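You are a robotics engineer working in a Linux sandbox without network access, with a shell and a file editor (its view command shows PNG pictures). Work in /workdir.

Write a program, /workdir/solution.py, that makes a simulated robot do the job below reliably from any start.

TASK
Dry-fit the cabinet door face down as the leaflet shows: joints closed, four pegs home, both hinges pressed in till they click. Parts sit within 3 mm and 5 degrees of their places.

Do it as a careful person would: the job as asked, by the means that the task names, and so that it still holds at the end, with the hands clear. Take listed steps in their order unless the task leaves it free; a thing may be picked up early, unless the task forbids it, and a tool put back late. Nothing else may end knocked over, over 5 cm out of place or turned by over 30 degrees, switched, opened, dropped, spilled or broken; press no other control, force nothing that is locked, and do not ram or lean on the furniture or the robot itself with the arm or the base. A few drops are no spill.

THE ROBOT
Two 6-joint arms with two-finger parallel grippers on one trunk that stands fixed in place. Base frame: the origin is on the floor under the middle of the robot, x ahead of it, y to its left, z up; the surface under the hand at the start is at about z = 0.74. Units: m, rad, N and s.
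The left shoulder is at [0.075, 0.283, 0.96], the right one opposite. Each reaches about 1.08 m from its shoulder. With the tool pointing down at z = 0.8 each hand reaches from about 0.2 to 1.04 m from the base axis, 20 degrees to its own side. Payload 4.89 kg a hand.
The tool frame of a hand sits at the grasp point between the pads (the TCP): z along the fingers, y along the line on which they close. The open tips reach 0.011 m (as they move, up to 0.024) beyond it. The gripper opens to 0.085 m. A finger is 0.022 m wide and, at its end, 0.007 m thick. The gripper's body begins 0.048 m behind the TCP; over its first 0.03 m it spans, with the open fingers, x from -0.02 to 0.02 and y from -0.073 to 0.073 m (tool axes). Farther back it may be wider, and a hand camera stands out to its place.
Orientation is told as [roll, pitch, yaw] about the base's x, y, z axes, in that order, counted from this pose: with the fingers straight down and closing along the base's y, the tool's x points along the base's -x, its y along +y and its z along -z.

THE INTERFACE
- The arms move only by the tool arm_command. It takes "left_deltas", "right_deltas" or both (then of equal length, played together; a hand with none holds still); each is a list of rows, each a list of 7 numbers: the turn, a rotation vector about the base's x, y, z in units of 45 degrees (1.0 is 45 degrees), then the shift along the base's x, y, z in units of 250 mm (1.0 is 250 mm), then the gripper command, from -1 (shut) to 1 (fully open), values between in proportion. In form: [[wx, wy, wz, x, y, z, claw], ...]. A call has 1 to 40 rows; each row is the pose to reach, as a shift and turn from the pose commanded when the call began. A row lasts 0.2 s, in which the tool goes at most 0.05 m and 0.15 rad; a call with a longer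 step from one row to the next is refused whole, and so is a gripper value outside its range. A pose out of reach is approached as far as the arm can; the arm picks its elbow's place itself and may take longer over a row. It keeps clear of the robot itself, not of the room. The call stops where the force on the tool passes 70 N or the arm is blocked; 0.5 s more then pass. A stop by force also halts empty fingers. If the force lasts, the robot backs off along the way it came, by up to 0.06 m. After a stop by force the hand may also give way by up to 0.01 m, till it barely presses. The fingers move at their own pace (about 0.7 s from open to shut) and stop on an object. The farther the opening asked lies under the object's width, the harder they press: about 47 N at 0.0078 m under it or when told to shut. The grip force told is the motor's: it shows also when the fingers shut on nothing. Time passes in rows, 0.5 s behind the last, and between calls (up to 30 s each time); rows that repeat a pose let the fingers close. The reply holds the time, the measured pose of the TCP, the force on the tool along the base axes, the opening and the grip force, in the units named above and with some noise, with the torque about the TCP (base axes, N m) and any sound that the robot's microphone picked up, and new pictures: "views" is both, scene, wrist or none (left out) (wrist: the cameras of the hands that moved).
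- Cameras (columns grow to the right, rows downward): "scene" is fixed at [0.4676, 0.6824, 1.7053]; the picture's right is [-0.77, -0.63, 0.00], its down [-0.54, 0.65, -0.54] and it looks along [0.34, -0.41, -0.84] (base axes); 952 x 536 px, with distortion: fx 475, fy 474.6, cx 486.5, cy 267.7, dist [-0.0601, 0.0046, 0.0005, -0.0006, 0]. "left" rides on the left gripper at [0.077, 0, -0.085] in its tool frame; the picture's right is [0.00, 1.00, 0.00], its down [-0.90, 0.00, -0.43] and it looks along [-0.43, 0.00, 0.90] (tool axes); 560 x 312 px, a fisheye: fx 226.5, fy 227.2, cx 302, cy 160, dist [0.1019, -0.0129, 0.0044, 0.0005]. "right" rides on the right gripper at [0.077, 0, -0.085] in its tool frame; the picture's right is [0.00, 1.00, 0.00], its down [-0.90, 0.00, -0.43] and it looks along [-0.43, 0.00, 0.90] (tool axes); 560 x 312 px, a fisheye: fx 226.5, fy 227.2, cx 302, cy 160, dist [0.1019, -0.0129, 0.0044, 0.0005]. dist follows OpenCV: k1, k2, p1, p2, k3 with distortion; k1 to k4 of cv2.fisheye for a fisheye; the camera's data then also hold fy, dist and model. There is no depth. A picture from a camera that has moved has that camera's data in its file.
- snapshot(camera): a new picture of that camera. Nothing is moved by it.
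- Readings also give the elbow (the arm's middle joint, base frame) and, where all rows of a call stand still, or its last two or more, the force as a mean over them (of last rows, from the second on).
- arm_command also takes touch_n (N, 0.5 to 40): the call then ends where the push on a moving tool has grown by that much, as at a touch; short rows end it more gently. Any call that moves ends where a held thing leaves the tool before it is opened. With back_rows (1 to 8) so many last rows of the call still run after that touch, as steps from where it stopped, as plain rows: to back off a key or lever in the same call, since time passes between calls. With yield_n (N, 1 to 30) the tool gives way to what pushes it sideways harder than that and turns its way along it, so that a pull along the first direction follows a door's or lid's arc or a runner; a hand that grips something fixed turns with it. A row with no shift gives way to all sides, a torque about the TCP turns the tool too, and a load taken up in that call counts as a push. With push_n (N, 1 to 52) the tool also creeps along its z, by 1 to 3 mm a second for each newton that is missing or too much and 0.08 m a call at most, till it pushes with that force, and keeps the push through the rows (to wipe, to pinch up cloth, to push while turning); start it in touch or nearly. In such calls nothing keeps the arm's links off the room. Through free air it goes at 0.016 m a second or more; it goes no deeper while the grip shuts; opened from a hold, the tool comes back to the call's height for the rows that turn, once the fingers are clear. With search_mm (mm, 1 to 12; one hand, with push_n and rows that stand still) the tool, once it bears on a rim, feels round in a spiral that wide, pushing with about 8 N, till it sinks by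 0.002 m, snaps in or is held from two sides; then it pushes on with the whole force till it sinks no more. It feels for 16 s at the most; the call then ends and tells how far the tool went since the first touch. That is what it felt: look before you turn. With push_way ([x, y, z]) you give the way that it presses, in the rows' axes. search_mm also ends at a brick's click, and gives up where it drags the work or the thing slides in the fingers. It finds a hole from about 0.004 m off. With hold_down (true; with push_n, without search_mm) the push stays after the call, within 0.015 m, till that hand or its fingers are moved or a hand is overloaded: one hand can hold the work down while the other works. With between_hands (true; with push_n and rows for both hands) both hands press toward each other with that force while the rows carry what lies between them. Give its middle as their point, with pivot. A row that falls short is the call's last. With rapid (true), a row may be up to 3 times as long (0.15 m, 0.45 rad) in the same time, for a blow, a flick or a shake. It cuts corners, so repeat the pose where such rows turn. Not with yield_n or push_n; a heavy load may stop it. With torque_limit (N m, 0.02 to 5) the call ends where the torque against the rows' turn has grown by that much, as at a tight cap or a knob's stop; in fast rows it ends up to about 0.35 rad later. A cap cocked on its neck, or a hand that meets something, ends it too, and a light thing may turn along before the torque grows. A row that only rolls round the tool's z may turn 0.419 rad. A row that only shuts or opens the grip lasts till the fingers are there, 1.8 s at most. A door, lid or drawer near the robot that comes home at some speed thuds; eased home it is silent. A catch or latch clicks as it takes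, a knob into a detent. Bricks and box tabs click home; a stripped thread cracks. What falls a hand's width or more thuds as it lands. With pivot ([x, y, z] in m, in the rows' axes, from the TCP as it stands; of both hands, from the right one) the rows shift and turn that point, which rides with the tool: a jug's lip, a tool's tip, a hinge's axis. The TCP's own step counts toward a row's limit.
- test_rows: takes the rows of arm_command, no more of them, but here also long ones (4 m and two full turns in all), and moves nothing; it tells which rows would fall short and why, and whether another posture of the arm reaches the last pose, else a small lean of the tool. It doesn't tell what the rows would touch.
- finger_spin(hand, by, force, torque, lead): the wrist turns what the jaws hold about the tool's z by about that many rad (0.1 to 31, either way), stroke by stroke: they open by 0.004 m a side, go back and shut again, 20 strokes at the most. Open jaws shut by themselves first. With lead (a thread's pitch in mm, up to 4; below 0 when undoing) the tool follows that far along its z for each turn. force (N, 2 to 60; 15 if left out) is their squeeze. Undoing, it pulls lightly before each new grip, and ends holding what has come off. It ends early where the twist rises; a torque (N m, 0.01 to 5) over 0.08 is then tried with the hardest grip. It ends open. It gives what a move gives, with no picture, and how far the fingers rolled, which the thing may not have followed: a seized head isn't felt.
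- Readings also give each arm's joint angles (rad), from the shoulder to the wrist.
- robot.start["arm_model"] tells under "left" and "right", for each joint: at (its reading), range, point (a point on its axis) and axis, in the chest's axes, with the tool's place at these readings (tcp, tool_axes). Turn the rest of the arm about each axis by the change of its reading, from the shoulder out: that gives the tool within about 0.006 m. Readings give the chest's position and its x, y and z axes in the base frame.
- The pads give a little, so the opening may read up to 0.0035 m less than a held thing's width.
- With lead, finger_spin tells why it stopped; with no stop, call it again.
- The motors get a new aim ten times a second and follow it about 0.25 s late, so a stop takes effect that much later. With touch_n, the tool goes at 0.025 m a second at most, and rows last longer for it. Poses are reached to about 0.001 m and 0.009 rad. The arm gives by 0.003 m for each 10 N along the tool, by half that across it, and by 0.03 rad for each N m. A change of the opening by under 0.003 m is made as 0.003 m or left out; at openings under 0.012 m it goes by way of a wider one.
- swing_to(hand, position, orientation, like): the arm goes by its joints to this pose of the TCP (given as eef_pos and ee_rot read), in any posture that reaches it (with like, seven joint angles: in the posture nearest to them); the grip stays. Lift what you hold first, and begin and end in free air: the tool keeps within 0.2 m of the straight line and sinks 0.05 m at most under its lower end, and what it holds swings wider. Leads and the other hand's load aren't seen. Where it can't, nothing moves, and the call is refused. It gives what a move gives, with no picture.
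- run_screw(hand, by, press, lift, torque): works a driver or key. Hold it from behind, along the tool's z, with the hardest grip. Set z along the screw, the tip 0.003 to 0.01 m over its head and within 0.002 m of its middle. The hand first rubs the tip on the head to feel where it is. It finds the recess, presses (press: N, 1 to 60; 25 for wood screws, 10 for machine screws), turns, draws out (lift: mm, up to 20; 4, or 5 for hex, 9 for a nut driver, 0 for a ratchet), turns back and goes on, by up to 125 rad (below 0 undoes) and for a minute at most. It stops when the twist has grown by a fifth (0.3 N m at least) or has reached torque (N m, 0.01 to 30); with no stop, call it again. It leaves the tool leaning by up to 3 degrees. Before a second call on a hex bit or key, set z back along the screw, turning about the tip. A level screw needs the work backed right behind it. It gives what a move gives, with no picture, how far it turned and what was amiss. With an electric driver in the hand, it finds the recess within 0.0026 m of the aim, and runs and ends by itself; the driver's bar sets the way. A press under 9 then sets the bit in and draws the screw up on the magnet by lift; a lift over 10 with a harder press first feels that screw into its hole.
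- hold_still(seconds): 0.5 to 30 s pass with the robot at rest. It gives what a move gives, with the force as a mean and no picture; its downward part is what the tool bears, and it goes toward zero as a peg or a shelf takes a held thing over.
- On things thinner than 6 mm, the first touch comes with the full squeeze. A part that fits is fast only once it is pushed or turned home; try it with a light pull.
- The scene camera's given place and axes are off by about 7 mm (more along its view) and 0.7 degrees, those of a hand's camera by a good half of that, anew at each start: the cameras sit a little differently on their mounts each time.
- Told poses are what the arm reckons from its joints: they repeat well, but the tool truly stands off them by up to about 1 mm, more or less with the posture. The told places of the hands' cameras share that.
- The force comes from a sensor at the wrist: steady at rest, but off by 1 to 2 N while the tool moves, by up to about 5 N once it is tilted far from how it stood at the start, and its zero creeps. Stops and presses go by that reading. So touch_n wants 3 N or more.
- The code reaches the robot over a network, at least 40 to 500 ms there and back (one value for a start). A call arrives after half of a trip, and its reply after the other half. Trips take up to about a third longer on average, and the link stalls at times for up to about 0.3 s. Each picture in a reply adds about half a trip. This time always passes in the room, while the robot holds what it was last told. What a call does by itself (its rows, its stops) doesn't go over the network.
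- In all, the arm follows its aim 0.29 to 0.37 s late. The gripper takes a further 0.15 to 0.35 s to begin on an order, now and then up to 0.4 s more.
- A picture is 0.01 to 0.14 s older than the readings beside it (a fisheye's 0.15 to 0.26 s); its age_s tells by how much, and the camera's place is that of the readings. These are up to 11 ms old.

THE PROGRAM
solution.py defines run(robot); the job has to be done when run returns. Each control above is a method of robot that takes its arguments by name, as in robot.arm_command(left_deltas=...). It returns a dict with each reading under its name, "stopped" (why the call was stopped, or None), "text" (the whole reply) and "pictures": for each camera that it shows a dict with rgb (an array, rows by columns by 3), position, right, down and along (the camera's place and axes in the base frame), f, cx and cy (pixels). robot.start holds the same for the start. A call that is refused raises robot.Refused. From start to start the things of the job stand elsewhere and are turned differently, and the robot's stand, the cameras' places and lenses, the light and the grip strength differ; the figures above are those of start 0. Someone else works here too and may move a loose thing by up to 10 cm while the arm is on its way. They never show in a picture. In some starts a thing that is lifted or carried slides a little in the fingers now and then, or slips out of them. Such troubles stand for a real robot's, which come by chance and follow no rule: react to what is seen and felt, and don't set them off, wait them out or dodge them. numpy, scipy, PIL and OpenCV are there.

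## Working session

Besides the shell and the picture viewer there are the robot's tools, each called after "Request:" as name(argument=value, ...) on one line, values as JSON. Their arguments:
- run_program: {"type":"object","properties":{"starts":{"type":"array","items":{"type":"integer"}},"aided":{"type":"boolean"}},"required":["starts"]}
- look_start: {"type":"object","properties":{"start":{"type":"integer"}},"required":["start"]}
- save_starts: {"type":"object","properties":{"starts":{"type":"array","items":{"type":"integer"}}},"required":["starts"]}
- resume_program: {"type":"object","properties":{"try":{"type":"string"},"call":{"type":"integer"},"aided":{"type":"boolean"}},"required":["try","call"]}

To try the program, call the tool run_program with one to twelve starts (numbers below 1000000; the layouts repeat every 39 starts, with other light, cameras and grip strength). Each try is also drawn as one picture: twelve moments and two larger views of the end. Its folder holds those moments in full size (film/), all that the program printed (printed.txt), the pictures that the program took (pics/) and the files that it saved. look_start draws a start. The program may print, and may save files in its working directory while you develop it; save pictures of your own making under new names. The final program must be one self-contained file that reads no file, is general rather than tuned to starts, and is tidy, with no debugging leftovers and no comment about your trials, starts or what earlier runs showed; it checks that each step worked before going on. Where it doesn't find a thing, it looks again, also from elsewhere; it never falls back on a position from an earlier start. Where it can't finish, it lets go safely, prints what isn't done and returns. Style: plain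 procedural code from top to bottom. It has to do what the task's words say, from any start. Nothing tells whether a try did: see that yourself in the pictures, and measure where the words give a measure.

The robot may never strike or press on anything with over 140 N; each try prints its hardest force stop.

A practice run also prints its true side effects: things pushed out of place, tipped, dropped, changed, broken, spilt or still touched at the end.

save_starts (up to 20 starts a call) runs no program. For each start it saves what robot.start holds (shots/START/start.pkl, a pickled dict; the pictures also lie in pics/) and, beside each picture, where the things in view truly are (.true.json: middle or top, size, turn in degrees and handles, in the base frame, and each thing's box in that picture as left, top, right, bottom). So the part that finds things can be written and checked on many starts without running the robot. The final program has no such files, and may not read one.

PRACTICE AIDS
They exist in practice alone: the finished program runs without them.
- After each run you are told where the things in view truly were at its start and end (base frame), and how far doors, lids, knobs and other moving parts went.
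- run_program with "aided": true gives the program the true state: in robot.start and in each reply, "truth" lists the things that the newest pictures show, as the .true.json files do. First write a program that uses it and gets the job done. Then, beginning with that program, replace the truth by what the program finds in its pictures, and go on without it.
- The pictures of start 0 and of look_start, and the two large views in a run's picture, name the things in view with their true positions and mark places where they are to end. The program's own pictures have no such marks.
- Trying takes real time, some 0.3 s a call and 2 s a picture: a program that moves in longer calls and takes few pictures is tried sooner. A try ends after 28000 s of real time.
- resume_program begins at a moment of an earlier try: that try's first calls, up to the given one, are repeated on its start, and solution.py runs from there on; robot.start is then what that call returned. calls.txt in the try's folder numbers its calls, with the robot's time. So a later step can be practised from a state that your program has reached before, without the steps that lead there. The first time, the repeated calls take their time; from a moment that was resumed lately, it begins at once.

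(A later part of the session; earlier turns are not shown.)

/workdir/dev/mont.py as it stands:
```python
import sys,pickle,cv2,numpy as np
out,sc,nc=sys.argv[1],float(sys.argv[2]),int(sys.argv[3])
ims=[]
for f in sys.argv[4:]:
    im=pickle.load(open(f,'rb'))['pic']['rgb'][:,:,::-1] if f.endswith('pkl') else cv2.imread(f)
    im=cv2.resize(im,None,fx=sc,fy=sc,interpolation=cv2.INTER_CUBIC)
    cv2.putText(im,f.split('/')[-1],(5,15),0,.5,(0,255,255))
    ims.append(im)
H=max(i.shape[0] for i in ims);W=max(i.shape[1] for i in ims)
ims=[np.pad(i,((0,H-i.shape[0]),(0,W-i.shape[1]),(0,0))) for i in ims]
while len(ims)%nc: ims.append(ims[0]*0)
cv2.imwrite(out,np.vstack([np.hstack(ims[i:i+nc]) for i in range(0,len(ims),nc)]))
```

View /tmp/a.png

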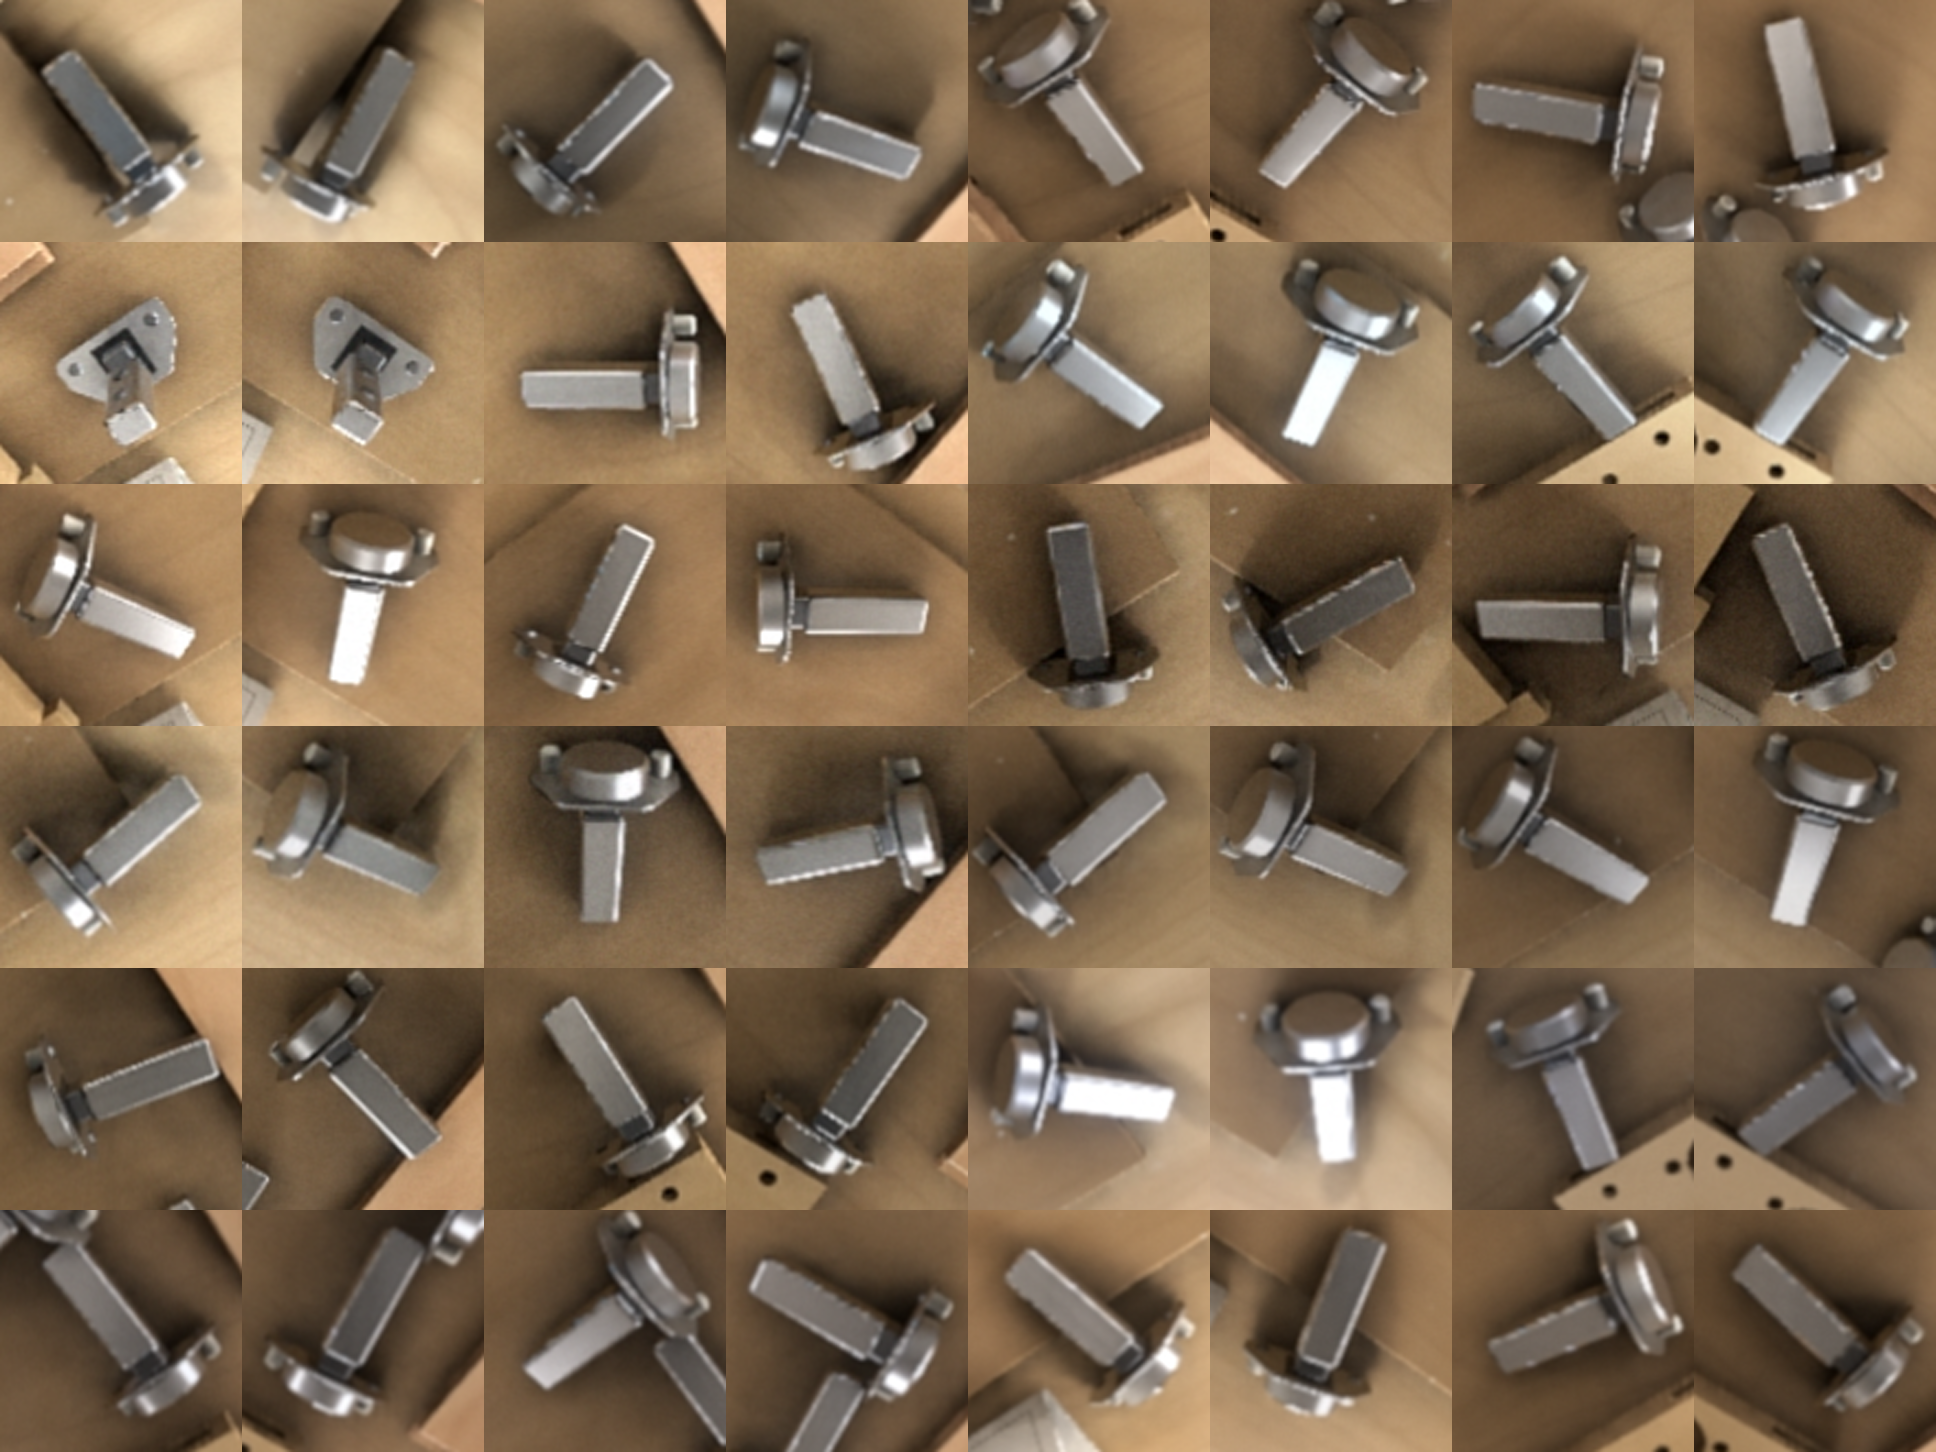

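View /tmp/b.png

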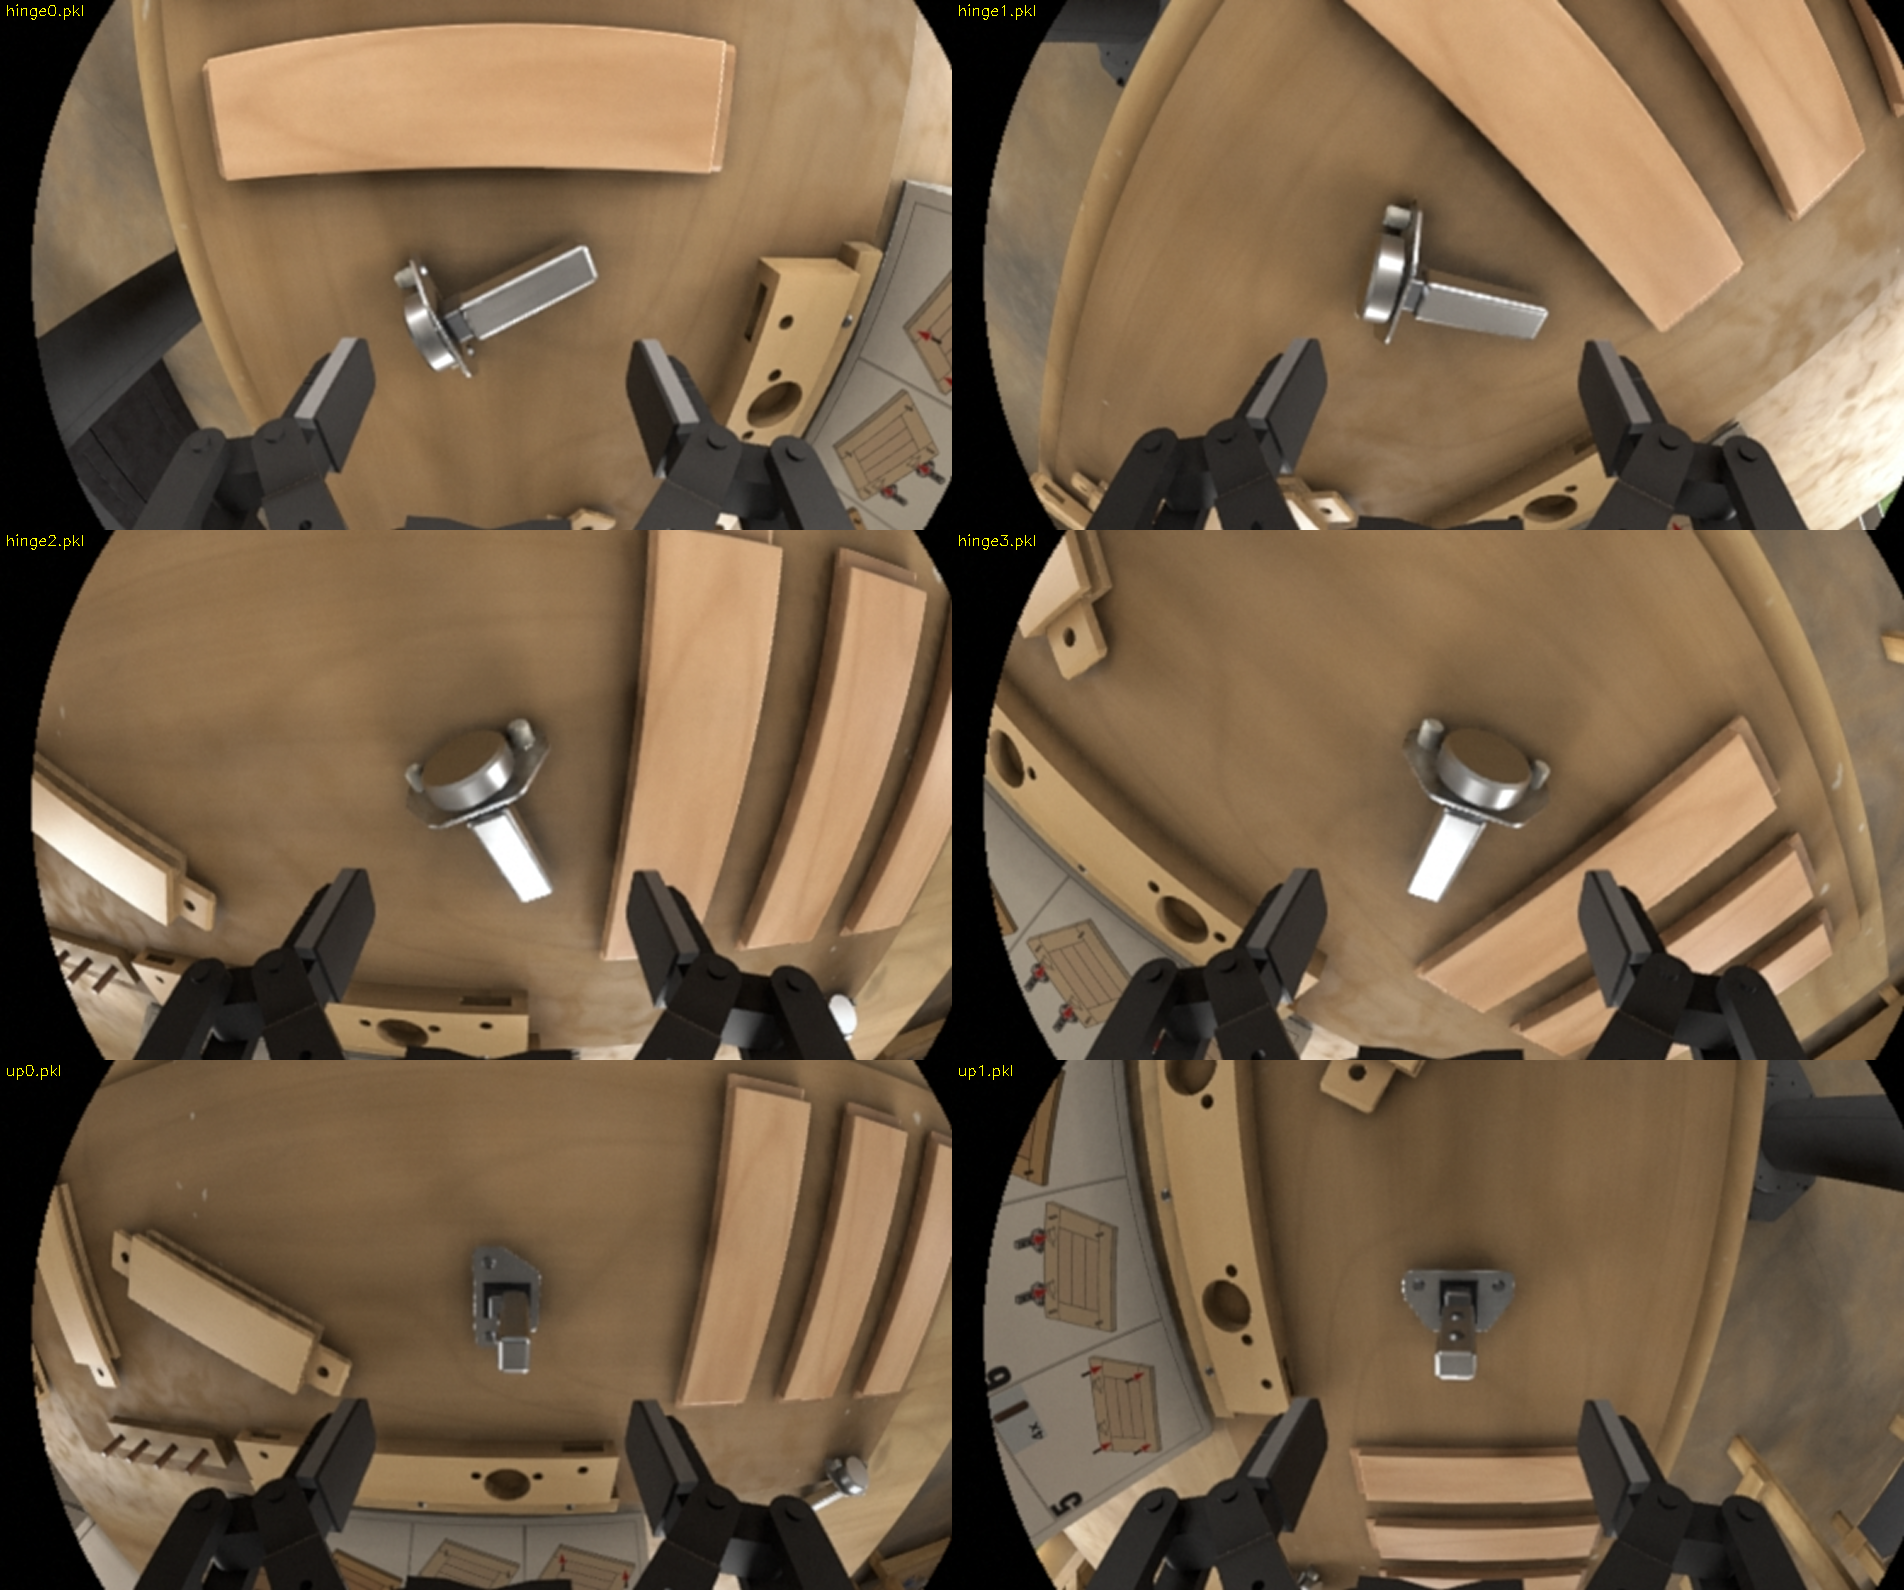

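```bash
cd /workdir; ls runs/004_start2 runs/005_start2 runs/006_start2 | tr '\n' ' '; python3 dev/mont.py /tmp/a.png 1.15 3 runs/005_start2/{held2,held3,held5,held6,in7,peg_over,peg_pre,over}.pkl runs/004_start2/*.pkl; python3 dev/mont.py /tmp/b.png 1.15 3 runs/007_start{21,33,10}/p*rail*.pkl
```

```text
runs/004_start2: calls.txt film film.png hinge_held.pkl pics plank0_in.pkl plank0_pre.pkl plank1_in.pkl plank1_pre.pkl plank2_in.pkl plank2_pre.pkl planks.pkl printed.txt railL_in.pkl railL_pre.pkl railR_pre.pkl rails.pkl solution.py  runs/005_start2: calls.txt end.pkl film film.png free3.pkl free4.pkl held2.pkl held3.pkl held5.pkl held6.pkl in6.pkl in7.pkl laid.pkl over.pkl peg_done.pkl peg_in.pkl peg_over.pkl peg_pre.pkl pics printed.txt scene2.pkl scene3.pkl solution.py up0.pkl up1.pkl up2.pkl  runs/006_start2: calls.txt film film.png in6.pkl in7.pkl peg_done.pkl peg_in.pkl pics printed.txt solution.py 
```

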